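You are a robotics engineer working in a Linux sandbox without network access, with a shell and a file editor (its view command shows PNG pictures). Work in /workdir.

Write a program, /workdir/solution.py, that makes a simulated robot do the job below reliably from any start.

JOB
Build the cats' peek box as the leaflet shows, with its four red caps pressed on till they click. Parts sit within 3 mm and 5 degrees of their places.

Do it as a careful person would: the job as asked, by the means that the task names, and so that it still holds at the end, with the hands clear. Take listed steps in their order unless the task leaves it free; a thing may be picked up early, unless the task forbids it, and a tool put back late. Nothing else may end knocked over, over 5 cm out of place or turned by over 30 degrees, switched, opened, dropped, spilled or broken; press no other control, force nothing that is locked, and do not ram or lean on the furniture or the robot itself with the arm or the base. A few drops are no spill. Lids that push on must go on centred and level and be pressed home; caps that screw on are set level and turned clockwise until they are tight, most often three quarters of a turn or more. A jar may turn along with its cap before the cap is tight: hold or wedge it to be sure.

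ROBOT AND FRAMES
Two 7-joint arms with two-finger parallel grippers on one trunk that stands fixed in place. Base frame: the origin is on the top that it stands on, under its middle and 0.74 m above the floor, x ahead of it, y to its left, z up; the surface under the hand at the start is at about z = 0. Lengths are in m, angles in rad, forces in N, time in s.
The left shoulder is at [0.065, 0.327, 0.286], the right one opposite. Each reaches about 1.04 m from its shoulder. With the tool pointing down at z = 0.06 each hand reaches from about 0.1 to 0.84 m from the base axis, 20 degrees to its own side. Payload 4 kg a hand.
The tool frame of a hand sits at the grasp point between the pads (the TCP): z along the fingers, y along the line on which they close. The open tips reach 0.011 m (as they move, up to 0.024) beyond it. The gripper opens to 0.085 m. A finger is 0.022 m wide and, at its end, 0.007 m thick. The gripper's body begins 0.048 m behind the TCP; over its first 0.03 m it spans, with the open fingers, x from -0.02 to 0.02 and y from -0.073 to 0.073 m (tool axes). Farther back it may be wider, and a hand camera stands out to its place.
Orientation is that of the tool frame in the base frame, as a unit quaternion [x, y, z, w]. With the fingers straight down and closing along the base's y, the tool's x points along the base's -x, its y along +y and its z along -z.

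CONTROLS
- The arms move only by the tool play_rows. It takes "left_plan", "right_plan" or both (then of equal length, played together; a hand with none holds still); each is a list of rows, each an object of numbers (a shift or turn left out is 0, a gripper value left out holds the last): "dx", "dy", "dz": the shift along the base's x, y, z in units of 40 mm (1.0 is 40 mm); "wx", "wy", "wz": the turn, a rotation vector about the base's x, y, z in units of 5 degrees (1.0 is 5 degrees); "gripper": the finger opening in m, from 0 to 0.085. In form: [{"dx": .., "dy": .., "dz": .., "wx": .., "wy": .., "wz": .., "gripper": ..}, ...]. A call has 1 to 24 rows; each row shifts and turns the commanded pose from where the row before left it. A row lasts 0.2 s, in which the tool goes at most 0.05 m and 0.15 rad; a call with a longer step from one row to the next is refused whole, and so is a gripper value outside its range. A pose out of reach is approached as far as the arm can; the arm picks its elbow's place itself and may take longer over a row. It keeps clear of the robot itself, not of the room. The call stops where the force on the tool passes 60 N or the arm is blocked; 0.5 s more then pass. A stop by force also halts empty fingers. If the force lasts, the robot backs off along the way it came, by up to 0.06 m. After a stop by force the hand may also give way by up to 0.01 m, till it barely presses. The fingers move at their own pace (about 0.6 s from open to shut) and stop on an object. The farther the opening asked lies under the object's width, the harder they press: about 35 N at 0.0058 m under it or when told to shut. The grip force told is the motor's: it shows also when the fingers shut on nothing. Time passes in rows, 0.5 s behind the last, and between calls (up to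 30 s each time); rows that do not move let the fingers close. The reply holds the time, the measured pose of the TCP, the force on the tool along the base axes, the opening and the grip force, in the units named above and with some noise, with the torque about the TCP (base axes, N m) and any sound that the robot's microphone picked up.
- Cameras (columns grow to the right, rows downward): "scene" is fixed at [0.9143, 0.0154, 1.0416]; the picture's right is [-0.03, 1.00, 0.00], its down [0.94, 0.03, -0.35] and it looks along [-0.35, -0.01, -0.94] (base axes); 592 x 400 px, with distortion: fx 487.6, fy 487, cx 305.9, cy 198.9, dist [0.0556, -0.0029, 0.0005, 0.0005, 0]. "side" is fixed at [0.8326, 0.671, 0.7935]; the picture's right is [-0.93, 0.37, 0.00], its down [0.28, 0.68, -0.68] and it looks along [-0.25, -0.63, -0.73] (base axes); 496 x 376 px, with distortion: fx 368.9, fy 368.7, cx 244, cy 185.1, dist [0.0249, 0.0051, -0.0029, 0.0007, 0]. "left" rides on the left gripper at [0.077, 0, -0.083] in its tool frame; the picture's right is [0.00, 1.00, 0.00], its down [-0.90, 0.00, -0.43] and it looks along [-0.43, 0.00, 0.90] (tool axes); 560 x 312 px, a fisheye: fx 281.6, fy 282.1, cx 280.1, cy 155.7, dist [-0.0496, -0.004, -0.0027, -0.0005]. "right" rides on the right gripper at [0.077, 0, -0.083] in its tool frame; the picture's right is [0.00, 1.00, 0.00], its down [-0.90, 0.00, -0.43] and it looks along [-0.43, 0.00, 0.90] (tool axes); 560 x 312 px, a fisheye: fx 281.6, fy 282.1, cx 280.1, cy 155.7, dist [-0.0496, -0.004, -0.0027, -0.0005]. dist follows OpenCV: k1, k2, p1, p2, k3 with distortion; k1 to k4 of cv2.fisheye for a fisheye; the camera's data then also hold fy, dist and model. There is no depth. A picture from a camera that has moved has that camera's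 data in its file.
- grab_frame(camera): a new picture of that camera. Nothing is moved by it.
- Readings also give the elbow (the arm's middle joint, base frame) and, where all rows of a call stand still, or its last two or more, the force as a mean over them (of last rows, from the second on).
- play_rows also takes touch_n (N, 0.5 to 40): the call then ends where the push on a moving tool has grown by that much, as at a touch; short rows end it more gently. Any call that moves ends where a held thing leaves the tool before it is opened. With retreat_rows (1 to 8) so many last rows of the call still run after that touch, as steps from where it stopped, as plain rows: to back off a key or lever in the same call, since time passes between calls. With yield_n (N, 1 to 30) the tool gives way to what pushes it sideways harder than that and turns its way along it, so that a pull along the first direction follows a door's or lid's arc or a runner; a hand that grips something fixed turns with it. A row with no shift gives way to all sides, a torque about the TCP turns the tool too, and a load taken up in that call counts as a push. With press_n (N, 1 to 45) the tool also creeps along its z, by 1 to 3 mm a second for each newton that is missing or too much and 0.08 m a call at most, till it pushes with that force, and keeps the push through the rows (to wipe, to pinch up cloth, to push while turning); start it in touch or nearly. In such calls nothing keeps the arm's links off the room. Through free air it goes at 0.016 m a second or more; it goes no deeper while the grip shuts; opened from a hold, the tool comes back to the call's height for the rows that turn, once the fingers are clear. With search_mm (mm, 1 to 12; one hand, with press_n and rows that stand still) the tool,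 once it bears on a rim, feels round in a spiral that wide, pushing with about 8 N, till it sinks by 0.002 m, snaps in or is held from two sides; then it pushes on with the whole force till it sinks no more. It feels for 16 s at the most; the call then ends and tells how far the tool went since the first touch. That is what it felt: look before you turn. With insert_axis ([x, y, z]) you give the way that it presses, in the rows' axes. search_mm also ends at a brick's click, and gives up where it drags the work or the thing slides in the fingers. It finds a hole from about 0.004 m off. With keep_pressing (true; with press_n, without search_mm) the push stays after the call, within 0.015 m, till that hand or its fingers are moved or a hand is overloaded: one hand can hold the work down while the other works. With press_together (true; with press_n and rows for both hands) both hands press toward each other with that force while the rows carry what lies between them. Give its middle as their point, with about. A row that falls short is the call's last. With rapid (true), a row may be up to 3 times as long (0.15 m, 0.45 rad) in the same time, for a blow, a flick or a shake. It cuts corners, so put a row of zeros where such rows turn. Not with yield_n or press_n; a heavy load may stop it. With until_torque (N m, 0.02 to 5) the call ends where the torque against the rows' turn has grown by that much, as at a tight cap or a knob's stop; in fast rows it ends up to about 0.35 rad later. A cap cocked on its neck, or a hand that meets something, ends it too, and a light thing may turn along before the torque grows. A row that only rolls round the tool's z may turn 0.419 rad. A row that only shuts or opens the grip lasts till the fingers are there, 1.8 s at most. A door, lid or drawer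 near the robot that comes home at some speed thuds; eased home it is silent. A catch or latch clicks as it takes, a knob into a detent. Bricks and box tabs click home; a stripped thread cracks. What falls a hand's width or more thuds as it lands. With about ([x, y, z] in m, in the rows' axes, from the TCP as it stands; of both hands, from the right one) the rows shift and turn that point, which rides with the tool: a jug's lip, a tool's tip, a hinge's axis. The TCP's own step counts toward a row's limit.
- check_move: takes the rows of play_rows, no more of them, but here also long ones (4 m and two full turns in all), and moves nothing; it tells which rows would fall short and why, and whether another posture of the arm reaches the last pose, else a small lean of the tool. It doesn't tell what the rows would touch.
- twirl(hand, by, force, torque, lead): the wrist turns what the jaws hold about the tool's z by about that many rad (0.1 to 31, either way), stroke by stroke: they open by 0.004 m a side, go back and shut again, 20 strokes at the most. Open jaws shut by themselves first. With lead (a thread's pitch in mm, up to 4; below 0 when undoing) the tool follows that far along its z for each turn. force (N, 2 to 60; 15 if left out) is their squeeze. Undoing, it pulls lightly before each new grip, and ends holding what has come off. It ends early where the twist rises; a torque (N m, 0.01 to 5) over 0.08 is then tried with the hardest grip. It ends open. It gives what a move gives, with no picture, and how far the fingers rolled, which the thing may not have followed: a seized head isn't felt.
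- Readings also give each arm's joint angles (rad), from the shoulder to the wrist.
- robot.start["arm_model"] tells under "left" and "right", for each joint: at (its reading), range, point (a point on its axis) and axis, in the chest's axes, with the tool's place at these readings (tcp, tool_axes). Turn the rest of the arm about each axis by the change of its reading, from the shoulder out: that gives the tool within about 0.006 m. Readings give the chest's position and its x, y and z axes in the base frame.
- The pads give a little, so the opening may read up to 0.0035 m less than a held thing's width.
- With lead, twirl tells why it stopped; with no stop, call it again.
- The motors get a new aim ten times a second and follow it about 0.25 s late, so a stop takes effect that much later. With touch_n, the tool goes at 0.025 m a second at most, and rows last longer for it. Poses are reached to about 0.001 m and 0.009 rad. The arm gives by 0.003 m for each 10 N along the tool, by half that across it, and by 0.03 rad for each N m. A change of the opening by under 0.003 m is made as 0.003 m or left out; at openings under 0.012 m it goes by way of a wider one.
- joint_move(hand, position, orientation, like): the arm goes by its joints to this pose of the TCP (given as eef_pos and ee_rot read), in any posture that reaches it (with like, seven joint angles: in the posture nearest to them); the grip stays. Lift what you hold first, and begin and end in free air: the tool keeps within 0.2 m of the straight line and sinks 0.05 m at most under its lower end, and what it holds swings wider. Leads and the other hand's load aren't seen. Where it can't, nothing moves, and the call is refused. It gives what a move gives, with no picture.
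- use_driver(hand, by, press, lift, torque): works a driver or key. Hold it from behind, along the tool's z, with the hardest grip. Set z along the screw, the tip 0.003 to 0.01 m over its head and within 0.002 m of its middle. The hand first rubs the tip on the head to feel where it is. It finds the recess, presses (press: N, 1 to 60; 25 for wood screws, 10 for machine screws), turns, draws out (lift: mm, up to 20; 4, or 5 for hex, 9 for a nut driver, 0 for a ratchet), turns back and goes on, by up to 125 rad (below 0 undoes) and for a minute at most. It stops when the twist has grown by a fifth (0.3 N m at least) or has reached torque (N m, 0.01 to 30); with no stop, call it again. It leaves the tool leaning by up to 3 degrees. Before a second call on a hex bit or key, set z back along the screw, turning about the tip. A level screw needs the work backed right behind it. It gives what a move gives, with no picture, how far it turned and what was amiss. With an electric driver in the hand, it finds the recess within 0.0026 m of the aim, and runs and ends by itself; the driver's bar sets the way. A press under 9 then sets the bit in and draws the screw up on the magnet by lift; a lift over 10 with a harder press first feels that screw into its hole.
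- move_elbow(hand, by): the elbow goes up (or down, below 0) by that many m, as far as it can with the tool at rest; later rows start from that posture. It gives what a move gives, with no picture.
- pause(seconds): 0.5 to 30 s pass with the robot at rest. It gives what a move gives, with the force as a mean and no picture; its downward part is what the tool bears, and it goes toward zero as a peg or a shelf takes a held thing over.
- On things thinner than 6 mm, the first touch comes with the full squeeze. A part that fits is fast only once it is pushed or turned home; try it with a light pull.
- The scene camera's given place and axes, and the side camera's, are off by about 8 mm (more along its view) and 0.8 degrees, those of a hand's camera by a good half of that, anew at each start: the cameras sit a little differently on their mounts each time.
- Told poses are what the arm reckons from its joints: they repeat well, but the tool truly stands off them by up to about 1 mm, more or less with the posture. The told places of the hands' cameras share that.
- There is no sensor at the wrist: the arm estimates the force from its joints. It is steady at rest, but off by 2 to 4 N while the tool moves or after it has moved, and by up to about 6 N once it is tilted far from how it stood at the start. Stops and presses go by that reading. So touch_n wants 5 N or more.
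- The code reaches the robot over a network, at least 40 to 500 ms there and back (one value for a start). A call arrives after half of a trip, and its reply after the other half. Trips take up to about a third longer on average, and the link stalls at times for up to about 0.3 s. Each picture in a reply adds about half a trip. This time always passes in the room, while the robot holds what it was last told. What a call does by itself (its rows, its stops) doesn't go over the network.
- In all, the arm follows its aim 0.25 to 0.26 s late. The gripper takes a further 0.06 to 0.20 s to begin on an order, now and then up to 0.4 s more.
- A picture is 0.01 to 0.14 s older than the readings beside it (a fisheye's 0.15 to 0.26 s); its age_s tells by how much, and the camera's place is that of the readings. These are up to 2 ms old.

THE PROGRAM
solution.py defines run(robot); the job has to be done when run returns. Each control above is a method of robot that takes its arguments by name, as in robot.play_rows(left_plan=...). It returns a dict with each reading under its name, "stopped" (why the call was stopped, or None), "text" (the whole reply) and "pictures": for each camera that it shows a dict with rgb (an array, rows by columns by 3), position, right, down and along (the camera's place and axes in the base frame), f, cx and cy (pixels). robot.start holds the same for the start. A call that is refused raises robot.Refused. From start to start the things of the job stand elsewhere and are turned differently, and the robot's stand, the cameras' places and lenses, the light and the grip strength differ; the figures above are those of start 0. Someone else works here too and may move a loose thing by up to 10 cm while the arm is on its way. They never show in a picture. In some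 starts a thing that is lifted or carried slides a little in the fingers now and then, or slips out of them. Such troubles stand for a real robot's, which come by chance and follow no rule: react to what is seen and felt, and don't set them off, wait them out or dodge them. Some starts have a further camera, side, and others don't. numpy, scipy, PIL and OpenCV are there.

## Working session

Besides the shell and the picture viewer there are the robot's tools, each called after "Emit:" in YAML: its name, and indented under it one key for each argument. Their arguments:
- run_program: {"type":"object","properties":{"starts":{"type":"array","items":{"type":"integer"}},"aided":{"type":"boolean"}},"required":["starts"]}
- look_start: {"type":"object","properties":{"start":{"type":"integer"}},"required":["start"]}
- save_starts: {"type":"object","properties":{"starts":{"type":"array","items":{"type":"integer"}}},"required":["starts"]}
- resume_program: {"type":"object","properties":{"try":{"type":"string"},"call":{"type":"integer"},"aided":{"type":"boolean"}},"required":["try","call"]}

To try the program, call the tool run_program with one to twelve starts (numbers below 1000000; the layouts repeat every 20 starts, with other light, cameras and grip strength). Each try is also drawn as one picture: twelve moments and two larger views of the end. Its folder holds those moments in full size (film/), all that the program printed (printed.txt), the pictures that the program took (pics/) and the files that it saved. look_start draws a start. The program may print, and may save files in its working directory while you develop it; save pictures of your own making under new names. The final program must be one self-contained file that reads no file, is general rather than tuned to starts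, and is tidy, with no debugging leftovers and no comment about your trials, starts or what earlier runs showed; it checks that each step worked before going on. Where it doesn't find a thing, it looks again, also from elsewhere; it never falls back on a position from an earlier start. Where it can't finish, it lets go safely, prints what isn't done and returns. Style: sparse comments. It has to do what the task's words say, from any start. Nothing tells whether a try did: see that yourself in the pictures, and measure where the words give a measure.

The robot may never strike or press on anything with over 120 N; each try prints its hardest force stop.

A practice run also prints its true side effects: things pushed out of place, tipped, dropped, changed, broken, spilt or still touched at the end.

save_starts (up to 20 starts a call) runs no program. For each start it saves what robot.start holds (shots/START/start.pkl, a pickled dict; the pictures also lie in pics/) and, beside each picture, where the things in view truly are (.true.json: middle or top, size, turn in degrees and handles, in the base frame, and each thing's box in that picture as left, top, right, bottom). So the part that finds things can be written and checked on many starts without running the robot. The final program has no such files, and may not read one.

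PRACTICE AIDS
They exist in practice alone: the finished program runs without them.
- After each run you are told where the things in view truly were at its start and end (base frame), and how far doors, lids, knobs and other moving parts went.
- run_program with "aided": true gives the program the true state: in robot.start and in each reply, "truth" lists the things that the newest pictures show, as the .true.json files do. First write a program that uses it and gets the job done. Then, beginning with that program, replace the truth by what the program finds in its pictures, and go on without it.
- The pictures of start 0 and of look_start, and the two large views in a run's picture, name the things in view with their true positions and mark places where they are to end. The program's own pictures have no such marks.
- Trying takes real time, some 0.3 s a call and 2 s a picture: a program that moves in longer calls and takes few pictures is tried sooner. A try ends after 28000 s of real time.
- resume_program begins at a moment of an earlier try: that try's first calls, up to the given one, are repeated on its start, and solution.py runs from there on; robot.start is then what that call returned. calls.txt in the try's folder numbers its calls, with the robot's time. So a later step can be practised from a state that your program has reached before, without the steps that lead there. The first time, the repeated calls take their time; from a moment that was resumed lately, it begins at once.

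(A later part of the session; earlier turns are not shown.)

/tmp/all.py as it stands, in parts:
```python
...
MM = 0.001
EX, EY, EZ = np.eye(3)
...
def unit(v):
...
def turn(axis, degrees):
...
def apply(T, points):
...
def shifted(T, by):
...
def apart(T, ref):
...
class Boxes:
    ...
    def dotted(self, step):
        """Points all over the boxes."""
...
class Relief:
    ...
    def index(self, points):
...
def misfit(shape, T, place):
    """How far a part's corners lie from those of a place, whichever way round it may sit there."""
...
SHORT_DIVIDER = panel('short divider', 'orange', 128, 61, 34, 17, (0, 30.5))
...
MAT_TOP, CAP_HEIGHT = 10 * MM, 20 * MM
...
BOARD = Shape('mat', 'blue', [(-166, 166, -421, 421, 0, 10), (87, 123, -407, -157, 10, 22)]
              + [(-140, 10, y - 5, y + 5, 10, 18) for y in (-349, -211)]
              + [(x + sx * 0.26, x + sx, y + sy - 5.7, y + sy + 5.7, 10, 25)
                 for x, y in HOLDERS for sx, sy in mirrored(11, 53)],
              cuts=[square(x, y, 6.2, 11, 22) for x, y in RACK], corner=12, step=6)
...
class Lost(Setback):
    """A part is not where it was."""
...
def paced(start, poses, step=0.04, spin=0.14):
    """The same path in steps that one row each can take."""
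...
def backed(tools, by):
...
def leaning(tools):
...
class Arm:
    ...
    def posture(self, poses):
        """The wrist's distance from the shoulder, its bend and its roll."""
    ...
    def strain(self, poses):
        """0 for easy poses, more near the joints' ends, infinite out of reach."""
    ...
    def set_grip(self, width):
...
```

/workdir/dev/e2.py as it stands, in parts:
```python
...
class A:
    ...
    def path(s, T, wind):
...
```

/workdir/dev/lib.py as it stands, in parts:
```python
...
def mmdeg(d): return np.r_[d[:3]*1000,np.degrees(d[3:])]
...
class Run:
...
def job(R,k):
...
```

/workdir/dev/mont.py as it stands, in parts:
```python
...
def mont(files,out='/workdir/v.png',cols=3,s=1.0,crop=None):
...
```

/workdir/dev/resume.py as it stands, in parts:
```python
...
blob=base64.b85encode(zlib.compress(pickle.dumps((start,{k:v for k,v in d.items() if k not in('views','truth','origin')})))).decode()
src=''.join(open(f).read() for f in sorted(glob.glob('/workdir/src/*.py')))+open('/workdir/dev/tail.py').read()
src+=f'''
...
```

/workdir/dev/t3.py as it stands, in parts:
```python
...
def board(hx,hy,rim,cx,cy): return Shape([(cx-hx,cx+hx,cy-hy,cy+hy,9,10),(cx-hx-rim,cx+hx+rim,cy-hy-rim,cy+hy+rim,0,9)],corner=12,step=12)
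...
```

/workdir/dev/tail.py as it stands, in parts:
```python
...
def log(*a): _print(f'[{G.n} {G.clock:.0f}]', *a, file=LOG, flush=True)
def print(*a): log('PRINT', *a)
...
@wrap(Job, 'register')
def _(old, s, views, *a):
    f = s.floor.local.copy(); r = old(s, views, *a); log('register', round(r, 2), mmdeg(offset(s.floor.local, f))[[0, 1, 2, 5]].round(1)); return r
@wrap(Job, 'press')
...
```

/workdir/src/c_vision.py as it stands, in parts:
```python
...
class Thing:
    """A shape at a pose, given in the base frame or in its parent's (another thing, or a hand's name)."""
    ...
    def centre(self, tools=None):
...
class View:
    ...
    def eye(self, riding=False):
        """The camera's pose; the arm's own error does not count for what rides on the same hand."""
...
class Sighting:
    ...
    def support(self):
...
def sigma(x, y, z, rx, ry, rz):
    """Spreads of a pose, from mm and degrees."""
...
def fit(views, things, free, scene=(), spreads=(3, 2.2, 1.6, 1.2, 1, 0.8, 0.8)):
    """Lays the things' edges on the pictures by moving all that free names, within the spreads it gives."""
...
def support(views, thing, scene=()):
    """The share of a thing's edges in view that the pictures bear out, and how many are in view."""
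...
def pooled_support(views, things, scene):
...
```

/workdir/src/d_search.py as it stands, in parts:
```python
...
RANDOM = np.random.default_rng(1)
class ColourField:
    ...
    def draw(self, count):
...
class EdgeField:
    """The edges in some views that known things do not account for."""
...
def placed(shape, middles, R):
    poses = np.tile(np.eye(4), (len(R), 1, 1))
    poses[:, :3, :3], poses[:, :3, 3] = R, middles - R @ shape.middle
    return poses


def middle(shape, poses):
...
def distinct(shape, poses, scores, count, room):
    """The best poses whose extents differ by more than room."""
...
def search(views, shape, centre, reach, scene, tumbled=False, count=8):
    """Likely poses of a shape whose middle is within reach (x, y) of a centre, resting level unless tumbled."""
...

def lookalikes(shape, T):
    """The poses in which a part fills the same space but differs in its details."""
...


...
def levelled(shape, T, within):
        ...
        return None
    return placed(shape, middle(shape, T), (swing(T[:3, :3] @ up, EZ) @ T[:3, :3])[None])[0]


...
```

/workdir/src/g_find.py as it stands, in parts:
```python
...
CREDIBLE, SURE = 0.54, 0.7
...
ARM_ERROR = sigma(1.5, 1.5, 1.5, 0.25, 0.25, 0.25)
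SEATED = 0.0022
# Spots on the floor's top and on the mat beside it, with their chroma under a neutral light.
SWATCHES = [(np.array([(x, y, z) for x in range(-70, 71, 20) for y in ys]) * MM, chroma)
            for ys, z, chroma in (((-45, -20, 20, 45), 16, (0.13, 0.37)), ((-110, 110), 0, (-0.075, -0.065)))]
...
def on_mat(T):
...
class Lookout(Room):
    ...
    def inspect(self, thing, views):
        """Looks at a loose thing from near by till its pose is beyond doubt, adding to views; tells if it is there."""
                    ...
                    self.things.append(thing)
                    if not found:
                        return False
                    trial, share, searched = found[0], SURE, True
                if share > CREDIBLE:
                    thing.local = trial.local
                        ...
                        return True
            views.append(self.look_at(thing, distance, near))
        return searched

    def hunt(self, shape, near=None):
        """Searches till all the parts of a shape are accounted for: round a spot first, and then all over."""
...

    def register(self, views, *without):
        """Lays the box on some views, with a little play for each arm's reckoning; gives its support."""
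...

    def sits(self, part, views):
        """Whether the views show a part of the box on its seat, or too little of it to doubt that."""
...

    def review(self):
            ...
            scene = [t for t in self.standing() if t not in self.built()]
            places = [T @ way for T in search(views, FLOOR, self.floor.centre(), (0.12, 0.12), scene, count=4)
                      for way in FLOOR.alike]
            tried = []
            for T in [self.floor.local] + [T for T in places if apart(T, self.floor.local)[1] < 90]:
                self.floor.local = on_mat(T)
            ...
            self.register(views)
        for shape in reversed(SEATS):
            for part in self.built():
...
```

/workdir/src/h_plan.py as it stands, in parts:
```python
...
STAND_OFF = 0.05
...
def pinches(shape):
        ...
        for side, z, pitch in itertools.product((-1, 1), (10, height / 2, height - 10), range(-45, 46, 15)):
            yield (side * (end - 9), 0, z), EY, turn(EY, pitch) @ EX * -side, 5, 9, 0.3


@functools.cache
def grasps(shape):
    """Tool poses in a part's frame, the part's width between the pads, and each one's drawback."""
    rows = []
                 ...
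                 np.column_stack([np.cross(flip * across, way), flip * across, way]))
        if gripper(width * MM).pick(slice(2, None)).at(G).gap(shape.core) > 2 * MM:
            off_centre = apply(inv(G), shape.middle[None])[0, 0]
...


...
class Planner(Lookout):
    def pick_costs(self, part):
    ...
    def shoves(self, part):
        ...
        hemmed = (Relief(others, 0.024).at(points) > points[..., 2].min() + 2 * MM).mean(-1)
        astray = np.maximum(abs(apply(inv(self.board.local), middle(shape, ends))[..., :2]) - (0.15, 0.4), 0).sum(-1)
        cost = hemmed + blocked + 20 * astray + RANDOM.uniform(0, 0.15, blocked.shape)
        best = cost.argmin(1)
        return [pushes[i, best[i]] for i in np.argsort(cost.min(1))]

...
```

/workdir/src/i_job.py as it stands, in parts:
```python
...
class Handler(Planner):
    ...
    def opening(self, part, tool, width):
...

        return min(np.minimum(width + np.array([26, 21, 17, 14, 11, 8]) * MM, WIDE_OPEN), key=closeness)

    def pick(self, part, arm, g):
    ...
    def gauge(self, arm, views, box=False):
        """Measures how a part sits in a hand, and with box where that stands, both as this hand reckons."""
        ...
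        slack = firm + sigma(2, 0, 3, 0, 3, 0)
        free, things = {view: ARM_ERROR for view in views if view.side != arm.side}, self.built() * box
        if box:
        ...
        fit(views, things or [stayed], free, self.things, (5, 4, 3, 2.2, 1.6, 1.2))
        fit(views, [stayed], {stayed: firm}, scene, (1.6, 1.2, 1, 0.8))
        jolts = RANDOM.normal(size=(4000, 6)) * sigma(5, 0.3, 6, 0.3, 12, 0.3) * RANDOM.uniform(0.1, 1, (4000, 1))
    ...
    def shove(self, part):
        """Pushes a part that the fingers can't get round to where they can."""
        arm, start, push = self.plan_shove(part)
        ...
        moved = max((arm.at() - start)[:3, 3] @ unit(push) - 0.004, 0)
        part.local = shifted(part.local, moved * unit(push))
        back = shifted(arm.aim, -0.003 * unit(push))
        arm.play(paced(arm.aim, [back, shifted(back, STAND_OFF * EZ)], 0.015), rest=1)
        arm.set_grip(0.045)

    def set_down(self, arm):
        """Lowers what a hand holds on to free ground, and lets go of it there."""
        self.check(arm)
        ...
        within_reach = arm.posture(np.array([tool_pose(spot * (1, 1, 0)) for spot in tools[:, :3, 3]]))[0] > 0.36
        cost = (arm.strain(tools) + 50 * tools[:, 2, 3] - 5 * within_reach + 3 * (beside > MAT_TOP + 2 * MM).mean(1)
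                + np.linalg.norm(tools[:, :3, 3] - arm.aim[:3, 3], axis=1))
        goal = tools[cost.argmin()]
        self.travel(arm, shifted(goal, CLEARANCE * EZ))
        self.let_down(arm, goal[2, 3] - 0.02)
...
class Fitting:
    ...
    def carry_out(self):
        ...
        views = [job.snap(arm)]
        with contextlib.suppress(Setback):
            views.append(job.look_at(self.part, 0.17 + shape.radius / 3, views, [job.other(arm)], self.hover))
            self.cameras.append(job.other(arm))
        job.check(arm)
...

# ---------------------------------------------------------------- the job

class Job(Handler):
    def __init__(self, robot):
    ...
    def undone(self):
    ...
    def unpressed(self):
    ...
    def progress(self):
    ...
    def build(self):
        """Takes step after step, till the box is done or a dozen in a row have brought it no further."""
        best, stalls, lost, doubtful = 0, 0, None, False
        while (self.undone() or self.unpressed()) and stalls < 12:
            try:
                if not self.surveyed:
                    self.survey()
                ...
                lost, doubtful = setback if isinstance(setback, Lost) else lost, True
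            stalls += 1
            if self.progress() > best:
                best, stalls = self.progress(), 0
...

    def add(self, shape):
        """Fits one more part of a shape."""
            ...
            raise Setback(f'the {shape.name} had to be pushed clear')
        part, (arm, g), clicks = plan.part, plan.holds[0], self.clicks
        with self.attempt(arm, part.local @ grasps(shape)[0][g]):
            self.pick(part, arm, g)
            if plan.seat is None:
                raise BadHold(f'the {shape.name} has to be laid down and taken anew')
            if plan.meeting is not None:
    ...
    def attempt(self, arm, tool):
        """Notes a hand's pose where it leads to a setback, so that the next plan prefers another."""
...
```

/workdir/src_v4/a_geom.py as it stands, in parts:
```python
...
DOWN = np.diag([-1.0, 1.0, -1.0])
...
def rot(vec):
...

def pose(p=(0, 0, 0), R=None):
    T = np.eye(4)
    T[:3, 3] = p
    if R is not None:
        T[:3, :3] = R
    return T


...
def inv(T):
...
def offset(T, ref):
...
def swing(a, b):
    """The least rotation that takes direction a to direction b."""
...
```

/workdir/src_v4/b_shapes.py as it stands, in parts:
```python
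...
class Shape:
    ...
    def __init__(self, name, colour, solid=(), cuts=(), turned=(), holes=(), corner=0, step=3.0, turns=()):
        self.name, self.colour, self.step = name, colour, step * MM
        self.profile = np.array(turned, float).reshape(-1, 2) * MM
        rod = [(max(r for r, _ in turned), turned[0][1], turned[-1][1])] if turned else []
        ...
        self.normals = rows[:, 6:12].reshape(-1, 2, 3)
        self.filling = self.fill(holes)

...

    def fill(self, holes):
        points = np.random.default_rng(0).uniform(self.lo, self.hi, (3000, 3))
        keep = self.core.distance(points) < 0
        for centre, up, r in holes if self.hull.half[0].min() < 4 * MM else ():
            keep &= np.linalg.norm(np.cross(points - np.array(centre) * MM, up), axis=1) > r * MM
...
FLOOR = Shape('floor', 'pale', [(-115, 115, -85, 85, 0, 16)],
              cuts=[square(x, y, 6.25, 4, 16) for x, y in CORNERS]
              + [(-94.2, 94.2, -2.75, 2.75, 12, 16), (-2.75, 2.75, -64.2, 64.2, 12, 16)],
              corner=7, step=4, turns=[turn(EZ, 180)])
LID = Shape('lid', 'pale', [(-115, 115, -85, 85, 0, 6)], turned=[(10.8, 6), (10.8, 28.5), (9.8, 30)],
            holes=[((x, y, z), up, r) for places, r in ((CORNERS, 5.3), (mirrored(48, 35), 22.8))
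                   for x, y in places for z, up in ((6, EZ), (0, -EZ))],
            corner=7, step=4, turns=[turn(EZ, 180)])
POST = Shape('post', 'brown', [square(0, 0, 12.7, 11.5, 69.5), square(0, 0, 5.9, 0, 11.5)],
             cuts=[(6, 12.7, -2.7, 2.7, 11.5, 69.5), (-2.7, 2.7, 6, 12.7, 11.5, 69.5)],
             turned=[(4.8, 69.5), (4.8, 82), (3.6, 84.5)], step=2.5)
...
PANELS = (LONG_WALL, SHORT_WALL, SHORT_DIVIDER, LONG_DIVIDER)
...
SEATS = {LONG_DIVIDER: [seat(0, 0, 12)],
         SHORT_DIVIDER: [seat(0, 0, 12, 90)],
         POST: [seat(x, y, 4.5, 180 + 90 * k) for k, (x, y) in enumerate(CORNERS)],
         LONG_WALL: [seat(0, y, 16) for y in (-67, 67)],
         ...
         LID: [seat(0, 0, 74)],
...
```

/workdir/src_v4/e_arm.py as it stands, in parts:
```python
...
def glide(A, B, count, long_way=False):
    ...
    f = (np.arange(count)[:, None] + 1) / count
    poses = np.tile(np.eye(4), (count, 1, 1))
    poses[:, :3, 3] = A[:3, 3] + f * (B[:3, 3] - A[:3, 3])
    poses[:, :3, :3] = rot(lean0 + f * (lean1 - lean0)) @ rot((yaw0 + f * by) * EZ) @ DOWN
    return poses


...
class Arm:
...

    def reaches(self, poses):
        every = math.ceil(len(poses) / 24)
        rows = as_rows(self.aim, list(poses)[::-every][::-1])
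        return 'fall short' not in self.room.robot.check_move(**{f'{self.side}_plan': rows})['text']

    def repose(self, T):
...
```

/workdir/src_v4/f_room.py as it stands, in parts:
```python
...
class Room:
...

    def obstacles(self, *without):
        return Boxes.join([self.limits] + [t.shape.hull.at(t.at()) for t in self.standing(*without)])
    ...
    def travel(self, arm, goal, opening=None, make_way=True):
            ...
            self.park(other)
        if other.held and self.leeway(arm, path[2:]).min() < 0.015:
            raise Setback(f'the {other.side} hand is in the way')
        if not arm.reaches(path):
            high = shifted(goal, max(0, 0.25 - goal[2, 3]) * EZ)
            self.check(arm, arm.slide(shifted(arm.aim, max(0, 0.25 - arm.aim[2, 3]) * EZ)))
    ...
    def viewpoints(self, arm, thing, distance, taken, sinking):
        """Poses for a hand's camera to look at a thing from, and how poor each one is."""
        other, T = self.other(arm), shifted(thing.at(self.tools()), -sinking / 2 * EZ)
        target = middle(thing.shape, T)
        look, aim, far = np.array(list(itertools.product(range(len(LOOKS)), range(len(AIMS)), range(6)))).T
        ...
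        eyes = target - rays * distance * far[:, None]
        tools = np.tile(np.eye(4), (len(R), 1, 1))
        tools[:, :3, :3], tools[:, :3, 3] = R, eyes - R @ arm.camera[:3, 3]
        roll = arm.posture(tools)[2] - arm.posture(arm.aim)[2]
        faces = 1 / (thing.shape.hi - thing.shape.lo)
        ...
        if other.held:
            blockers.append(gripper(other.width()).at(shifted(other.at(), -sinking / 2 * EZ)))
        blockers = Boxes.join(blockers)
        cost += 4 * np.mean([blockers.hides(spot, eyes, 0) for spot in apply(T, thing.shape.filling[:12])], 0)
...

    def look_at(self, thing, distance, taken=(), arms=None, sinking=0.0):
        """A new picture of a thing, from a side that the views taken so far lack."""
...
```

```bash
cd /workdir && python3 - <<'E'
def rep(p,a,b):
    s=open(p).read(); assert s.count(a)==1,(p,a,s.count(a)); open(p,'w').write(s.replace(a,b))
# hole pinches
rep('src/b_shapes.py','''        self.name, self.colour, self.step = name, colour, step * MM
''','''        self.name, self.colour, self.step, self.holes = name, colour, step * MM, holes
''')
rep('src/b_shapes.py','self.filling = self.fill(holes)','self.filling = self.fill()')
rep('src/b_shapes.py','def fill(self, holes):','def fill(self):')
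rep('src/b_shapes.py','for centre, up, r in holes if self.hull','for centre, up, r in self.holes if self.hull')
rep('src/h_plan.py','''            yield (side * (end - 9), 0, z), EY, turn(EY, pitch) @ EX * -side, 5, 9, 0.3
''','''            yield (side * (end - 9), 0, z), EY, turn(EY, pitch) @ EX * -side, 5, 9, 0.3
        # A panel that is hemmed in all round can still be taken with a finger in each peek hole.
        (x, _, z), _, r = shape.holes[0]
        for way, depth in itertools.product((EY, -EY), (1.8, 3)):
            yield (0, 0, z), EX, way, 2 * (x - math.sqrt(r ** 2 - 11 ** 2)), depth, 1.5 - depth / 10
''')
rep('src/h_plan.py','pick(slice(2, None)).at(G)','pick(slice(4, None)).at(G)')
rep('src/i_job.py','''        return min(np.minimum(width + np.array([26, 21, 17, 14, 11, 8]) * MM, WIDE_OPEN), key=closeness)
''','''        in_holes = part.shape in PANELS and abs(tool[:3, 1] @ part.local[:3, 0]) > 0.9
        slacks = np.array([13, 11, 8] if in_holes else [26, 21, 17, 14, 11, 8]) * MM
        return min(np.minimum(width + slacks, WIDE_OPEN), key=closeness)
''')
# travel
rep('src/e_arm.py','''    def reaches(self, poses):
        every = math.ceil(len(poses) / 24)
        rows = as_rows(self.aim, list(poses)[::-every][::-1])
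        return 'fall short' not in self.room.robot.check_move(**{f'{self.side}_plan': rows})['text']
''','''    def shortfall(self, poses):
        """Why the arm could not follow a path, if it could not."""
        every = math.ceil(len(poses) / 24)
        rows = as_rows(self.aim, list(poses)[::-every][::-1])
        try:
            return self.room.robot.check_move(**{f'{self.side}_plan': rows})['text'].partition('fall short')[2]
        except self.room.robot.Refused as refusal:
            return str(refusal)
''')
rep('src/f_room.py','''        if other.held and self.leeway(arm, path[2:]).min() < 0.015:
            raise Setback(f'the {other.side} hand is in the way')
        if not arm.reaches(path):
''','''        shortfall = arm.shortfall(path)
        if 'other arm' in shortfall and make_way and not other.held:
            self.park(other)
            shortfall = arm.shortfall(path)
        if other.held and ('other arm' in shortfall or self.leeway(arm, path[2:]).min() < 0.015):
            raise Setback(f'the {other.side} hand is in the way')
        if shortfall:
''')
rep('src/f_room.py','''        other, T = self.other(arm), shifted(thing.at(self.tools()), -sinking / 2 * EZ)
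''','''        other, sunk = self.other(arm), -sinking / 2 * EZ
        T = shifted(thing.at(self.tools()), sunk * (thing is other.held))
''')
rep('src/f_room.py','''            blockers.append(gripper(other.width()).at(shifted(other.at(), -sinking / 2 * EZ)))
''','''            bulk = gripper(other.width()) if thing is other.held else self.bulk(other)
            blockers.append(bulk.at(shifted(other.at(), sunk)))
''')
s=open('src/f_room.py').read(); i=s.index('    def look_at(')
s=s[:i]+'''    def look_at(self, things, distance, taken=(), arms=None, sinking=0.0):
        """A new picture of any of some things, from a side that the views taken so far lack."""
        options = [option for arm in arms or self.arms if not arm.held for thing in things
                   for option in self.viewpoints(arm, thing, distance, taken, sinking)]
        costs = np.array([cost for cost, _, _ in options])
        wrists = np.array([arm.joints(tool)[0] for _, arm, tool in options])
        for _ in options[:16]:
            best = costs.argmin()
            with contextlib.suppress(Setback):
                self.travel(*options[best][1:])
                return self.snap(options[best][1])
            costs += 2 * np.exp(-(np.linalg.norm(wrists - wrists[best], axis=1) / 0.07) ** 2)
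        raise Setback(f'there is no view of the {things[0].shape.name}')

    def look_round(self, thing, distance, count, arms=None):
        """So many pictures of a thing from different sides, or at least two."""
        views = []
        try:
            while len(views) < count:
                views.append(self.look_at([thing], distance, views, arms))
        except Setback:
            if len(views) < 2:
                raise
        return views
'''
open('src/f_room.py','w').write(s)
rep('src/g_find.py','views.append(self.look_at(thing, distance, near))','views.append(self.look_at([thing], distance, near))')
rep('src/i_job.py','''        with contextlib.suppress(Setback):
            views.append(job.look_at(self.part, 0.17 + shape.radius / 3, views, [job.other(arm)], self.hover))
''','''        # The lid hides the box from above, so it is watched at a corner.
        watched = [t for t in job.built() if t.shape is POST] if shape is LID else [self.part]
        with contextlib.suppress(Setback):
            views.append(job.look_at(watched, 0.17 + shape.radius / 3, views, [job.other(arm)], self.hover))
''')
# inspect
rep('src/g_find.py','''                    if not found:
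                        return False
                    trial, share, searched = found[0], SURE, True
''','''                    if not found and share <= CREDIBLE:
                        return False
                    trial, share, searched = [*found, trial][0], SURE, True
''')
# register
s=open('src/g_find.py').read(); i=s.index('    def register('); j=s.index('    def sits(')
s=s[:i]+'''    def register(self, views, *without, hand=None, places=()):
        """Lays the box on some views, as one hand reckons or else as both do; gives its support."""
        things, start, tried = [t for t in self.built() if t not in without], self.floor.local, []
        play = [view for view in views if view.side != hand]
        free = {self.floor: sigma(3, 3, 1, 0.1, 0.1, 1), **dict.fromkeys(play, ARM_ERROR)}
        for T in [start, *(shifted(start, by) for by in BOX_SHIFTS), *places]:
            self.floor.local = on_mat(T)
            for view in play:
                view.local = np.eye(4)
            fit(views, things, free, self.things, (4.5, 3.5) * bool(tried) + (2.6, 2, 1.6, 1.2, 1, 0.8))
            share = pooled_support(views, things, self.things)
            tried.append((share + 0.03 * (not tried), [key.local for key in free]))
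            if share > SURE:
                break
        for key, T in zip(free, max(tried, key=lambda trial: trial[0])[1]):
            key.local = T
        return pooled_support(views, things, self.things)

'''+s[j:]
i=s.index('            places = [T @ way for T in search(views, FLOOR, self.floor'); j=s.index('        for shape in reversed(SEATS):')
s=s[:i]+'''            places = [T @ way for T in search(views, FLOOR, self.floor.centre(), (0.12, 0.12), scene, count=4)
                      for way in FLOOR.alike]
            self.register(views, places=[T for T in places if apart(T, self.floor.local)[1] < 90])
'''+s[j:]
s=s.replace('''SEATED = 0.0022
''','''SEATED = 0.0022
BOX_SHIFTS = np.array([(0, 0, 0), (5, 0, 0), (-5, 0, 0), (0, 5, 0), (0, -5, 0)]) * MM
''')
open('src/g_find.py','w').write(s)
s=open('src/i_job.py').read(); i=s.index('        free, things = {view: ARM_ERROR'); j=s.index("        fit(views, [stayed], {stayed: firm}")
s=s[:i]+'''        free = {view: ARM_ERROR for view in views if view.side != arm.side}
        stayed = Thing(part.shape, part.local, arm.side)
        if not box:
            fit(views, [stayed], free, self.things, (5, 4, 3, 2.2, 1.6, 1.2))
        elif self.register(views, hand=arm.side) < 0.45:
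            raise Setback('the box is not as it was')
'''+s[j:]
open('src/i_job.py','w').write(s)
E
sed -n '/def gauge/,/def shove/p' src/i_job.py
```

```text
    def gauge(self, arm, views, box=False):
        """Measures how a part sits in a hand, and with box where that stands, both as this hand reckons."""
        part, scene = arm.held, self.standing()
        firm = sigma(1, 0.3, 0.7, 0.3, 0.3, 0.3) * np.repeat([1, 1 if part.shape in (POST, *PANELS) else 3], 3)
        slack = firm + sigma(2, 0, 3, 0, 3, 0)
        free = {view: ARM_ERROR for view in views if view.side != arm.side}
        stayed = Thing(part.shape, part.local, arm.side)
        if not box:
            fit(views, [stayed], free, self.things, (5, 4, 3, 2.2, 1.6, 1.2))
        elif self.register(views, hand=arm.side) < 0.45:
            raise Setback('the box is not as it was')
        fit(views, [stayed], {stayed: firm}, scene, (1.6, 1.2, 1, 0.8))
        jolts = RANDOM.normal(size=(4000, 6)) * sigma(5, 0.3, 6, 0.3, 12, 0.3) * RANDOM.uniform(0.1, 1, (4000, 1))
        guesses = np.array([pose(jolt[:3], rot(jolt[3:])) for jolt in jolts]) @ part.local
        scores = EdgeField(views, scene).scores(part.shape, views[0].tools[arm.side] @ guesses, 1.0, 120)
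        moved = [Thing(part.shape, T, arm.side) for T in guesses[distinct(part.shape, guesses, scores, 5, 0.002)]]
        for trial in moved:
            fit(views, [trial], {trial: slack}, scene, (2, 1.6, 1.2, 1, 0.8))
        best = max([stayed, *moved], key=lambda trial: support(views, trial, scene)[0] + 0.04 * (trial is stayed))
        if best is not stayed:
            part.local = best.local
        free[part] = firm if best is stayed else slack
        fit(views, [part, *things], free, self.things, (1.4, 1.1, 0.9, 0.8))
        if box and pooled_support(views, things, self.things) < 0.45:
            raise Setback('the box is not as it was')
        if support(views, part, scene)[0] < 0.48:
            raise BadHold(f'the {part.shape.name} is not to be made out in the hand')

    def shove(self, part):
```

```bash
cd /workdir && python3 - <<'E'
def rep(p,a,b):
    s=open(p).read(); assert s.count(a)==1,(p,a,s.count(a)); open(p,'w').write(s.replace(a,b))
rep('src/a_geom.py','''def pose(p=(0, 0, 0), R=None):
    T = np.eye(4)
    T[:3, 3] = p
    if R is not None:
        T[:3, :3] = R
    return T
''','''def pose(p=(0, 0, 0), R=np.eye(3)):
    T = np.zeros((*np.broadcast_shapes(np.shape(p)[:-1], R.shape[:-2]), 4, 4))
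    T[..., :3, 3], T[..., :3, :3], T[..., 3, 3] = p, R, 1
    return T
''')
rep('src/d_search.py','''    poses = np.tile(np.eye(4), (len(R), 1, 1))
    poses[:, :3, :3], poses[:, :3, 3] = R, middles - R @ shape.middle
    return poses
''','''    return pose(middles - R @ shape.middle, R)
''')
rep('src/d_search.py','''    return placed(shape, middle(shape, T), (swing(T[:3, :3] @ up, EZ) @ T[:3, :3])[None])[0]
''','''    return placed(shape, middle(shape, T), swing(T[:3, :3] @ up, EZ) @ T[:3, :3])
''')
rep('src/e_arm.py','''    poses = np.tile(np.eye(4), (count, 1, 1))
    poses[:, :3, 3] = A[:3, 3] + f * (B[:3, 3] - A[:3, 3])
    poses[:, :3, :3] = rot(lean0 + f * (lean1 - lean0)) @ rot((yaw0 + f * by) * EZ) @ DOWN
    return poses
''','''    R = rot(lean0 + f * (lean1 - lean0)) @ rot((yaw0 + f * by) * EZ) @ DOWN
    return pose(A[:3, 3] + f * (B[:3, 3] - A[:3, 3]), R)
''')
rep('src/f_room.py','''        tools = np.tile(np.eye(4), (len(R), 1, 1))
        tools[:, :3, :3], tools[:, :3, 3] = R, eyes - R @ arm.camera[:3, 3]
''','''        tools = pose(eyes - R @ arm.camera[:3, 3], R)
''')
s=open('src/i_job.py').read(); i=s.index("        jolts = RANDOM.normal(size=(4000, 6))"); j=s.index("    def shove(")
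s=s[:i]+'''        moved = [Thing(part.shape, T, arm.side) for T in slides(views, part, scene)]
        for trial in moved:
            fit(views, [trial], {trial: slack}, scene, (2, 1.6, 1.2, 1, 0.8))
        best = max([stayed, *moved], key=lambda trial: support(views, trial, scene)[0] + 0.04 * (trial is stayed))
        if best is not stayed:
            part.local = best.local
        free[part] = firm if best is stayed else slack
        if box:
            free[self.floor] = sigma(1, 1, 1, 0.1, 0.1, 0.5)
        fit(views, [part, *self.built() * box], free, self.things, (1.4, 1.1, 0.9, 0.8))
        if support(views, part, scene)[0] < 0.48:
            raise BadHold(f'the {part.shape.name} is not to be made out in the hand')

'''+s[j:]
open('src/i_job.py','w').write(s)
rep('src/d_search.py','''def lookalikes(shape, T):''','''def slides(views, part, scene):
    """The likeliest poses of a held part that may have slid and swung between the pads, or spun on its knob."""
    shape, edges, poses = part.shape, EdgeField(views, scene), part.local[None]
    for copies, size, blur, kept, room in ((3000, 1, 2.0, 30, 0.004), (40, 0.25, 1.0, 5, 0.002)):
        poses = np.repeat(poses, copies, 0)
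        jolts = RANDOM.normal(size=(len(poses), 7)) * RANDOM.uniform(0.05, 1, (len(poses), 1)) * size
        slips = jolts[:, :6] * sigma(7, 0.3, 9, 0.3, 16, 0.3)
        spins = jolts[:, 6:] * EZ * math.radians(8) * (shape is LID)
        poses = pose(slips[:, :3], rot(slips[:, 3:])) @ poses @ pose(R=rot(spins))
        scores = edges.scores(shape, views[0].tools[part.parent] @ poses, blur, 120)
        poses = poses[distinct(shape, poses, scores, kept, room)]
    return poses


def lookalikes(shape, T):''')
E
cat > dev/g2.py <<'E'
# g2.py RUN k,k : replays single gauges from the previous gauge's state (or the nominal grasp)
exec(open('/workdir/dev/lib.py').read())
R=Run(sys.argv[1]); ims=[]
for k in map(int,sys.argv[2].split(',')):
    J,views=job(R,k); arm=next(a for a in J.arms if a.held); part=arm.held; old=part.local
    if R.D[k-1]['tag']=='gauge': nom=[T for n,T,p in R.D[k-1]['things'] if p==arm.side][0]
    else: nom=min(inv(grasps(part.shape)[0]),key=lambda T:apart(T,old)[0]+apart(T,old)[1]*0.0002+(abs(T[2,2])<0.99)*float(os.environ.get('UP',0)))
    part.local=nom; J.floor.local=[T for n,T,p in R.D[k-1]['things'] if n=='floor'][0]; f=J.floor.local
    for v in views: v.local=np.eye(4)
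    t=time.time()
    try: J.gauge(arm,views,True)
    except Setback as e: print(e)
    tr=[x for x in R.D[k]['truth'] or [] if x['name'].endswith(part.shape.name)]; c=part.centre(views[0].tools)
    tr=min(tr,key=lambda x:np.linalg.norm(x['centre']-c)) if tr else None
    print(k,part.shape.name,'old',mmdeg(offset(old,nom)).round(1),'new',mmdeg(offset(part.local,nom)).round(1),'sup',np.array([support([v],part,J.things)[0] for v in views]),'floor',mmdeg(offset(J.floor.local,f))[[0,1,2,5]].round(1),tr and ((tr['centre']-c).round(4)*1000,tr['tilt']),'%.1f'%(time.time()-t))
    ims+=[draw(v,[t for t in J.things if t.shape is not BOARD],J.things,1) for v in views]
mont(ims[:6],cols=2)
E
UP=1 python3 dev/g2.py 022_start293 34; UP=1 python3 dev/g2.py 022_start283 121,122,124,126,128;  python3 dev/g2.py 022_start286 89,90,91;  UP=1 python3 dev/g2.py 022_start286 148
```

```text
the post is not to be made out in the hand
34 post old [ 40.1   0.4 -12.    0.2  35.    0.4] new [ 40.2   0.6 -12.2  -0.   35.    0.4] sup [0.18 0.51] floor [ 0.3 -0.1 -0.1  0.1] (array([  3.3,  17. , -20.5]), 38) 0.9
121 lid old [-0.9  0.2  0.   0.  -0.1 -0.3] new [-0.9  0.2  0.   0.  -0.1 -0.3] sup [0.77 0.8 ] floor [ 0.7  0.7  0.1 -0. ] (array([-0.4,  0.2, -0.2]), 0) 1.3
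122 lid old [-0.  -0.1  0.  -0.  -0.  -0.1] new [-0.  -0.1  0.  -0.  -0.  -0.1] sup [0.77 0.79] floor [-0.1  1.5 -0.2 -0. ] (array([ 0.1,  0.7, -0.3]), 0) 1.3
124 lid old [-0.  -0.  -0.  -0.  -0.  -0.1] new [-0.  -0.  -0.  -0.  -0.  -0.1] sup [0.77 0.81] floor [-0.1  1.  -0.1 -0. ] (array([-0.1,  0.4,  0.1]), 0) 1.2
126 lid old [-0.  -0.  -0.  -0.  -0.1 -0. ] new [-0.  -0.  -0.  -0.  -0.1 -0. ] sup [0.76 0.8 ] floor [ 0.1  1.6 -0.   0. ] (array([0.2, 0.4, 0.2]), 0) 1.2
128 lid old [-0.  -0.1 -0.  -0.1 -0.1 -0. ] new [-0.  -0.1 -0.  -0.1 -0.1 -0. ] sup [0.78 0.82] floor [ 0.   0.9 -0.  -0. ] (array([0.1, 0.2, 0. ]), 0) 1.2
89 long wall old [-3.3  0.4 -9.6 -0.  -6.7 -0.2] new [ 0.5 -0.  -0.2 -0.  -0.   0.1] sup [0.78] floor [ 0.   0.  -0.2  0.1] (array([0.4, 0.5, 4.8]), 1) 0.6
90 long wall old [ 2.9 -0.1  7.8  0.   6.2  0.1] new [-0.5  0.   0.   0.   0.  -0.1] sup [0.77] floor [-0.2  0.2  0.  -0.1] (array([-0.5,  1.4, -4.3]), 1) 0.5
91 long wall old [ 0.2 -0.1 -0.   0.   0.   0. ] new [ 0.2 -0.1 -0.   0.   0.   0. ] sup [0.84] floor [ 0.2 -0.   0.6  0.2] (array([-0.1,  1.3,  2.7]), 0) 0.6
148 lid old [ 2.8  0.1  6.9  0.2  3.3 -0.6] new [-0.1  0.2  7.  -0.  -0.1 -4.7] sup [0.79 0.8 ] floor [ 0.2 -0.5 -0.8  0.1] (array([ 0.3,  0.3, -0.2]), 1) 1.3
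```

```bash
cd /workdir && python3 - <<'E'
def rep(p,a,b):
    s=open(p).read(); assert s.count(a)==1,(p,a,s.count(a)); open(p,'w').write(s.replace(a,b))
p='src/i_job.py'
rep(p,'''        """Takes step after step, till the box is done or a dozen in a row have brought it no further."""
        best, stalls, lost, doubtful = 0, 0, None, False
        while (self.undone() or self.unpressed()) and stalls < 12:
            try:
''','''        """Takes step after step, till the box is done or too many have come to nothing."""
        best, stalls, lost, doubtful = 0, 0, None, False
        while (self.undone() or self.unpressed()) and stalls < PATIENCE:
            before = self.progress()
            try:
''')
rep(p,'''            stalls += 1
''','''            stalls += self.progress() <= before
''')
rep(p,'''class Job(Handler):''','''PATIENCE = 15


class Job(Handler):''')
rep(p,'''# ---------------------------------------------------------------- the job

PATIENCE''','''# ---------------------------------------------------------------- the job

PATIENCE''')
s=open(p).read(); i=s.index('    def add(self, shape):'); j=s.index("        part, (arm, g), clicks = plan.part")
s=s[:i]+'''    def strays(self):
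        """The loose parts that lie in, on or against the box."""
        return [t for shape in SEATS for t in self.loose(shape)
                if self.over_box(apply(t.local, shape.hull.dotted(0.02))).any()]

    def found_seated(self, part, views):
        """Looks at a loose part closely, and tells if it sits in its place after all."""
        if not self.inspect(part, views):
            self.things.remove(part)
            raise Lost(part.shape, part.centre())
        self.known.add(part)
        seats = [(misfit(part.shape, part.local, self.floor.at() @ seat), seat) for seat in self.open_seats(part.shape)]
        gap, seat = min(seats, key=lambda option: option[0])
        if SEATED < gap < 4 * SEATED:
            self.register(views[-3:])
            gap = misfit(part.shape, part.local, self.floor.at() @ seat)
        if gap <= SEATED:
            part.parent, part.local = self.floor, seat
        return gap <= SEATED

    def add(self, shape):
        """Fits one more part of a shape; a part of another that lies in the way is first taken off the box."""
        if not self.loose(shape):
            self.hunt(shape)
        if not self.loose(shape):
            raise Setback(f'no {shape.name} is to be found')
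        views, strays = [], self.strays()
        for part in strays + self.loose(shape):
            if part not in self.known and self.found_seated(part, views):
                return
        in_the_way = [t for t in strays if t.shape is not shape][-1:]
        plan = self.plan(in_the_way, []) if in_the_way else self.plan(strays or self.loose(shape), self.open_seats(shape))
        if not plan.holds:
            self.shove(plan.part)
'''+s[j:]
s=s.replace('''        with self.attempt(arm, part.local @ grasps(shape)[0][g]):
''','''        with self.attempt(arm, part.local @ grasps(part.shape)[0][g]):
''').replace('''raise BadHold(f'the {shape.name} has to be laid down and taken anew')''','''raise BadHold(f'the {part.shape.name} has to be laid down and taken anew')''')
open(p,'w').write(s)
rep(p,'''        part.local = shifted(part.local, moved * unit(push))
        back = shifted(arm.aim, -0.003 * unit(push))
        arm.play(paced(arm.aim, [back, shifted(back, STAND_OFF * EZ)], 0.015), rest=1)
        arm.set_grip(0.045)
''','''        back = shifted(arm.aim, -0.003 * unit(push))
        arm.play(paced(arm.aim, [back, shifted(back, STAND_OFF * EZ)], 0.015), rest=1)
        arm.set_grip(0.045)
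        self.things.remove(part)
        raise Lost(part.shape, part.centre() + moved / 2 * unit(push))
''')
rep(p,'''        """Pushes a part that the fingers can't get round to where they can."""''','''        """Pushes a part that the fingers can't get round to where they can; it has to be found anew then."""''')
rep(p,'''        cost = (arm.strain(tools) + 50 * tools[:, 2, 3] - 5 * within_reach + 3 * (beside > MAT_TOP + 2 * MM).mean(1)
                + np.linalg.norm(tools[:, :3, 3] - arm.aim[:3, 3], axis=1))
''','''        cost = (arm.strain(tools) + 50 * tools[:, 2, 3] - 5 * within_reach + 3 * (beside > MAT_TOP + 2 * MM).mean(1)
                + np.linalg.norm(tools[:, :3, 3] - arm.aim[:3, 3], axis=1)
                + 50 * self.astray(apply(tools @ part.local, part.shape.marks)).max(1))
''')
rep('src/h_plan.py','''        astray = np.maximum(abs(apply(inv(self.board.local), middle(shape, ends))[..., :2]) - (0.15, 0.4), 0).sum(-1)
        cost = hemmed + blocked + 20 * astray + RANDOM.uniform(0, 0.15, blocked.shape)
''','''        cost = hemmed + blocked + 20 * self.astray(middle(shape, ends)) + RANDOM.uniform(0, 0.15, blocked.shape)
''')
rep('src/f_room.py','''    def obstacles(self, *without):''','''    def astray(self, points):
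        """How far points lie off the mat toward the table's edges."""
        x, y, _ = np.moveaxis(apply(inv(self.board.local), points), -1, 0)
        return np.maximum(x - 0.15, 0) + np.maximum(abs(y) - 0.42, 0)

    def obstacles(self, *without):''')
rep(p,'''        plan = self.plan(in_the_way, []) if in_the_way else self.plan(strays or self.loose(shape), self.open_seats(shape))
''','''        plan = self.plan(in_the_way or strays or self.loose(shape), [] if in_the_way else self.open_seats(shape))
''')
E
awk 'length>120{print FILENAME":"FNR": "$0}' src/*.py; cat dev/p1.py dev/resume.py; sed -i 's/def _(old, s, views, \*a):\n    f = s.floor/X/' dev/tail.py; python3 - <<'E'
p='/workdir/dev/tail.py'; s=open(p).read()
s=s.replace('''def _(old, s, views, *a):
    f = s.floor.local.copy(); r = old(s, views, *a); log('register', round(r, 2), mmdeg(offset(s.floor.local, f))[[0, 1, 2, 5]].round(1)); return r''','''def _(old, s, views, *a, **k):
    f = s.floor.local.copy(); r = old(s, views, *a, **k)
    if 'hand' not in k or r < SURE: log('register', round(r, 2), mmdeg(offset(s.floor.local, f))[[0, 1, 2, 5]].round(1))
    return r''')
open(p,'w').write(s)
E
```

```text
exec(open('/workdir/dev/lib.py').read())
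R=Run(sys.argv[1]); J,_=job(R,int(sys.argv[2])); shape=BYNAME[sys.argv[3]]
parts=J.loose(shape); t=time.time(); p=J.plan(parts,J.open_seats(shape)); print('plan',p.cost,p.part.centre(),p.seat is not None,[(a.side,grasps(shape)[0][g][:3,3]*1000) for a,g in p.holds],round(time.time()-t,1))
if p.holds:
    a,g=p.holds[0]; print('opening',J.opening(p.part,p.part.local@grasps(shape)[0][g],grasps(shape)[1][g]))
for i in range(3):
    t=time.time(); a,T,push=J.plan_shove(p.part); print(a.side,T[:3,3]*1000,push*1000,round(time.time()-t,1))
# resume.py RUN k [experiment.py] : builds a solution.py that restores dump k of RUN (resume at the last moving call before it)
import base64,zlib
exec(open('/workdir/dev/lib.py').read())
R=Run(sys.argv[1]); d=R.D[int(sys.argv[2])]
n=max(m for m in R.R if m<=d['n'] and R.R[m][0] not in('grab_frame','check_move'))
start={k:v for k,v in R.R[0][1].items() if k not in('truth','text')}
if d.get('origin'): start=d['origin']
blob=base64.b85encode(zlib.compress(pickle.dumps((start,{k:v for k,v in d.items() if k not in('views','truth','origin')})))).decode()
src=''.join(open(f).read() for f in sorted(glob.glob('/workdir/src/*.py')))+open('/workdir/dev/tail.py').read()
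src+=f'''
import base64,zlib
ORIGIN,STATE=pickle.loads(zlib.decompress(base64.b85decode({blob!r})))
def _restored(s,r):
    G.job=s; now=r.start; G.origin=ORIGIN
    r.start={{**ORIGIN,'pictures':{{c:{{**p,'rgb':np.zeros((4,4,3))}} for c,p in ORIGIN['pictures'].items()}}}}
    _ji(s,r); s.readings=now
    names={{x.name:x for x in (FLOOR,BOARD,*SEATS)}}
    s.things=[Thing(names[n],T,p) for n,T,p in STATE['things']]
    s.floor=next(t for t in s.things if t.shape is FLOOR); s.board=next(t for t in s.things if t.shape is BOARD); s.limits=surroundings(s.board.local)
    for t in s.things:
        if t.parent=='floor': t.parent=s.floor
    for a,(m,c,aim,grip) in zip(s.arms,STATE['arms']):
        a.mount.local,a.camera,a.aim,a.grip=m,c,aim,grip; a.mount.cast=STATE.get('casts',{{}}).get(a.side,a.mount.cast)
        a.held=next((t for t in s.things if t.parent==a.side),None)
        if a.held: G.nominal=a.held.local
    s.clicked={{s.things[i] for i in STATE.get('clicked',[])}}
Job.__init__=_restored
Job.survey=lambda s: None
'''
if len(sys.argv)>3: src+=open(sys.argv[3]).read()
open('/workdir/solution.py','w').write(src); compile(src,'s','exec')
base=len(open(R.dir+'/calls.txt').readlines())-max(R.R)
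print('resume',os.path.basename(R.dir),'call',n+base)
```

```bash
cd /workdir && python3 - <<'E'
exec(open('/workdir/dev/lib.py').read())
R=Run('022_start298'); J,_=job(R,27); shape=SHORT_DIVIDER
parts=J.loose(shape); t=time.time(); p=J.plan(parts,J.open_seats(shape)); print('plan',p.cost,p.part.centre(),p.seat is not None,[(a.side,grasps(shape)[0][g],grasps(shape)[1][g]) for a,g in p.holds],round(time.time()-t,1))
print(J.strays(), J.plan(parts,[]).holds)
R=Run('022_start283'); J,views=job(R,121); 
arm=J.arms[1]; t=time.time()
opts=[o for th in J.built() if th.shape is POST for o in J.viewpoints(J.arms[0],th,0.17+LID.radius/3,views[:1],0.033)]
for c,a,T in sorted(opts,key=lambda o:o[0])[:5]: print(round(c,2),(T@a.camera)[:3,3],(T@a.camera)[:3,2])
print(time.time()-t)
E
cat > dev/x4.py <<'E'
_add = Job.add
def _once(s, shape):
    if shape is POST: raise KeyError('enough')
    return _add(s, shape)
Job.add = _once
E
python3 dev/resume.py 022_start298 26 dev/x4.py
```

```text
plan inf [0.58 0.24 0.04] False [] 0.4
[] []
4.62 [0.66 0.24 0.17] [-0.63 -0.53 -0.57]
4.8 [0.67 0.26 0.2 ] [-0.41 -0.71 -0.57]
4.83 [0.4  0.26 0.17] [ 0.41 -0.72 -0.57]
4.92 [0.71 0.19 0.17] [-0.41 -0.71 -0.57]
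4.94 [0.7  0.18 0.25] [-0.5  -0.42 -0.76]
2.3778953552246094
resume 022_start298 call 157
```

```bash
cd /workdir && python3 - <<'E'
exec(open('/workdir/dev/lib.py').read())
R=Run('022_start298'); J,_=job(R,27); shape=SHORT_DIVIDER
part=J.loose(shape)[0]; P,W,C=grasps(shape); idx=[i for i in range(len(P)) if abs(P[i][0,1])>0.9]
pc=J.pick_costs(part); ob=J.obstacles(part)
for i in idx:
    T=part.local@P[i]; print(i,W[i],P[i][:3,3]*1000,[pc[a][i] for a in J.arms],'lean',np.degrees(leaning(T)),[J.arms[0].strain(X) for X in (T,backed(T,0.05),shifted(T,0.09*EZ))],J.arms[0].posture(T),[gripper(W[i]+0.012).pick([k]).at(T).gap(ob).round(4) for k in range(15)])
E
```

```text
632 0.04207703720636856 [  0.   -20.06  30.5 ] [np.float64(inf), np.float64(inf)] lean 32.88748827570223 [array(inf), array(inf), array(inf)] (np.float64(0.7072157871201136), np.float64(1.8666761312436222), np.float64(3.0223033668760206)) [np.float64(0.0119), np.float64(0.0149), np.float64(0.0182), np.float64(0.019), np.float64(0.03), np.float64(0.0296), np.float64(0.03), np.float64(0.03), np.float64(0.03), np.float64(0.03), np.float64(0.03), np.float64(0.03), np.float64(0.03), np.float64(0.03), np.float64(0.03)]
633 0.04207703720636856 [  0.   -20.06  30.5 ] [np.float64(inf), np.float64(inf)] lean 32.88748827570223 [array(1.06), array(inf), array(inf)] (np.float64(0.7072157871201136), np.float64(1.8666761312436222), np.float64(-0.11928928671377274)) [np.float64(0.0149), np.float64(0.0119), np.float64(0.019), np.float64(0.0182), np.float64(0.0296), np.float64(0.03), np.float64(0.03), np.float64(0.03), np.float64(0.03), np.float64(0.03), np.float64(0.03), np.float64(0.03), np.float64(0.03), np.float64(0.03), np.float64(0.03)]
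634 0.04207703720636856 [  0.   -18.86  30.5 ] [np.float64(inf), np.float64(inf)] lean 32.88748827570223 [array(inf), array(inf), array(inf)] (np.float64(0.7065234323775837), np.float64(1.8612863277103624), np.float64(3.0226056082342128)) [np.float64(0.0109), np.float64(0.0142), np.float64(0.0172), np.float64(0.019), np.float64(0.029), np.float64(0.0284), np.float64(0.03), np.float64(0.03), np.float64(0.03), np.float64(0.03), np.float64(0.03), np.float64(0.03), np.float64(0.03), np.float64(0.03), np.float64(0.03)]
635 0.04207703720636856 [  0.   -18.86  30.5 ] [np.float64(inf), np.float64(inf)] lean 32.88748827570223 [array(1.03), array(inf), array(inf)] (np.float64(0.7065234323775837), np.float64(1.8612863277103624), np.float64(-0.11898704535558069)) [np.float64(0.0142), np.float64(0.0109), np.float64(0.019), np.float64(0.0172), np.float64(0.0284), np.float64(0.029), np.float64(0.03), np.float64(0.03), np.float64(0.03), np.float64(0.03), np.float64(0.03), np.float64(0.03), np.float64(0.03), np.float64(0.03), np.float64(0.03)]
636 0.04207703720636856 [ 0.   20.06 30.5 ] [np.float64(inf), np.float64(inf)] lean 147.11251172429778 [array(inf), array(inf), array(inf)] (np.float64(0.6295047302525323), np.float64(2.604866653738811), np.float64(-0.0349944833630634)) [np.float64(-0.0056), np.float64(-0.0058), np.float64(-0.0067), np.float64(-0.004), np.float64(-0.0217), np.float64(-0.0211), np.float64(-0.0151), np.float64(-0.0159), np.float64(-0.0599), np.float64(-0.0593), np.float64(-0.0467), np.float64(-0.0427), np.float64(0.0066), np.float64(0.0032), np.float64(0.03)]
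637 0.04207703720636856 [ 0.   20.06 30.5 ] [np.float64(inf), np.float64(inf)] lean 147.11251172429778 [array(inf), array(inf), array(inf)] (np.float64(0.6295047302525323), np.float64(2.604866653738811), np.float64(3.10659817022673)) [np.float64(-0.0058), np.float64(-0.0056), np.float64(-0.004), np.float64(-0.0067), np.float64(-0.0211), np.float64(-0.0217), np.float64(-0.0159), np.float64(-0.0151), np.float64(-0.0593), np.float64(-0.0599), np.float64(-0.0467), np.float64(-0.0297), np.float64(-0.0629), np.float64(-0.0126), np.float64(0.03)]
638 0.04207703720636856 [ 0.   18.86 30.5 ] [np.float64(inf), np.float64(inf)] lean 147.11251172429778 [array(inf), array(inf), array(inf)] (np.float64(0.6290274423418749), np.float64(2.604678331874043), np.float64(-0.03484855216865272)) [np.float64(-0.005), np.float64(-0.0051), np.float64(-0.0067), np.float64(-0.003), np.float64(-0.0208), np.float64(-0.0215), np.float64(-0.0144), np.float64(-0.0149), np.float64(-0.061), np.float64(-0.0604), np.float64(-0.0477), np.float64(-0.0437), np.float64(0.0056), np.float64(0.0022), np.float64(0.03)]
639 0.04207703720636856 [ 0.   18.86 30.5 ] [np.float64(inf), np.float64(inf)] lean 147.11251172429778 [array(inf), array(inf), array(inf)] (np.float64(0.6290274423418749), np.float64(2.604678331874043), np.float64(3.1067441014211403)) [np.float64(-0.0051), np.float64(-0.005), np.float64(-0.003), np.float64(-0.0067), np.float64(-0.0215), np.float64(-0.0208), np.float64(-0.0149), np.float64(-0.0144), np.float64(-0.0604), np.float64(-0.061), np.float64(-0.0477), np.float64(-0.0307), np.float64(-0.0619), np.float64(-0.0136), np.float64(0.03)]
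```

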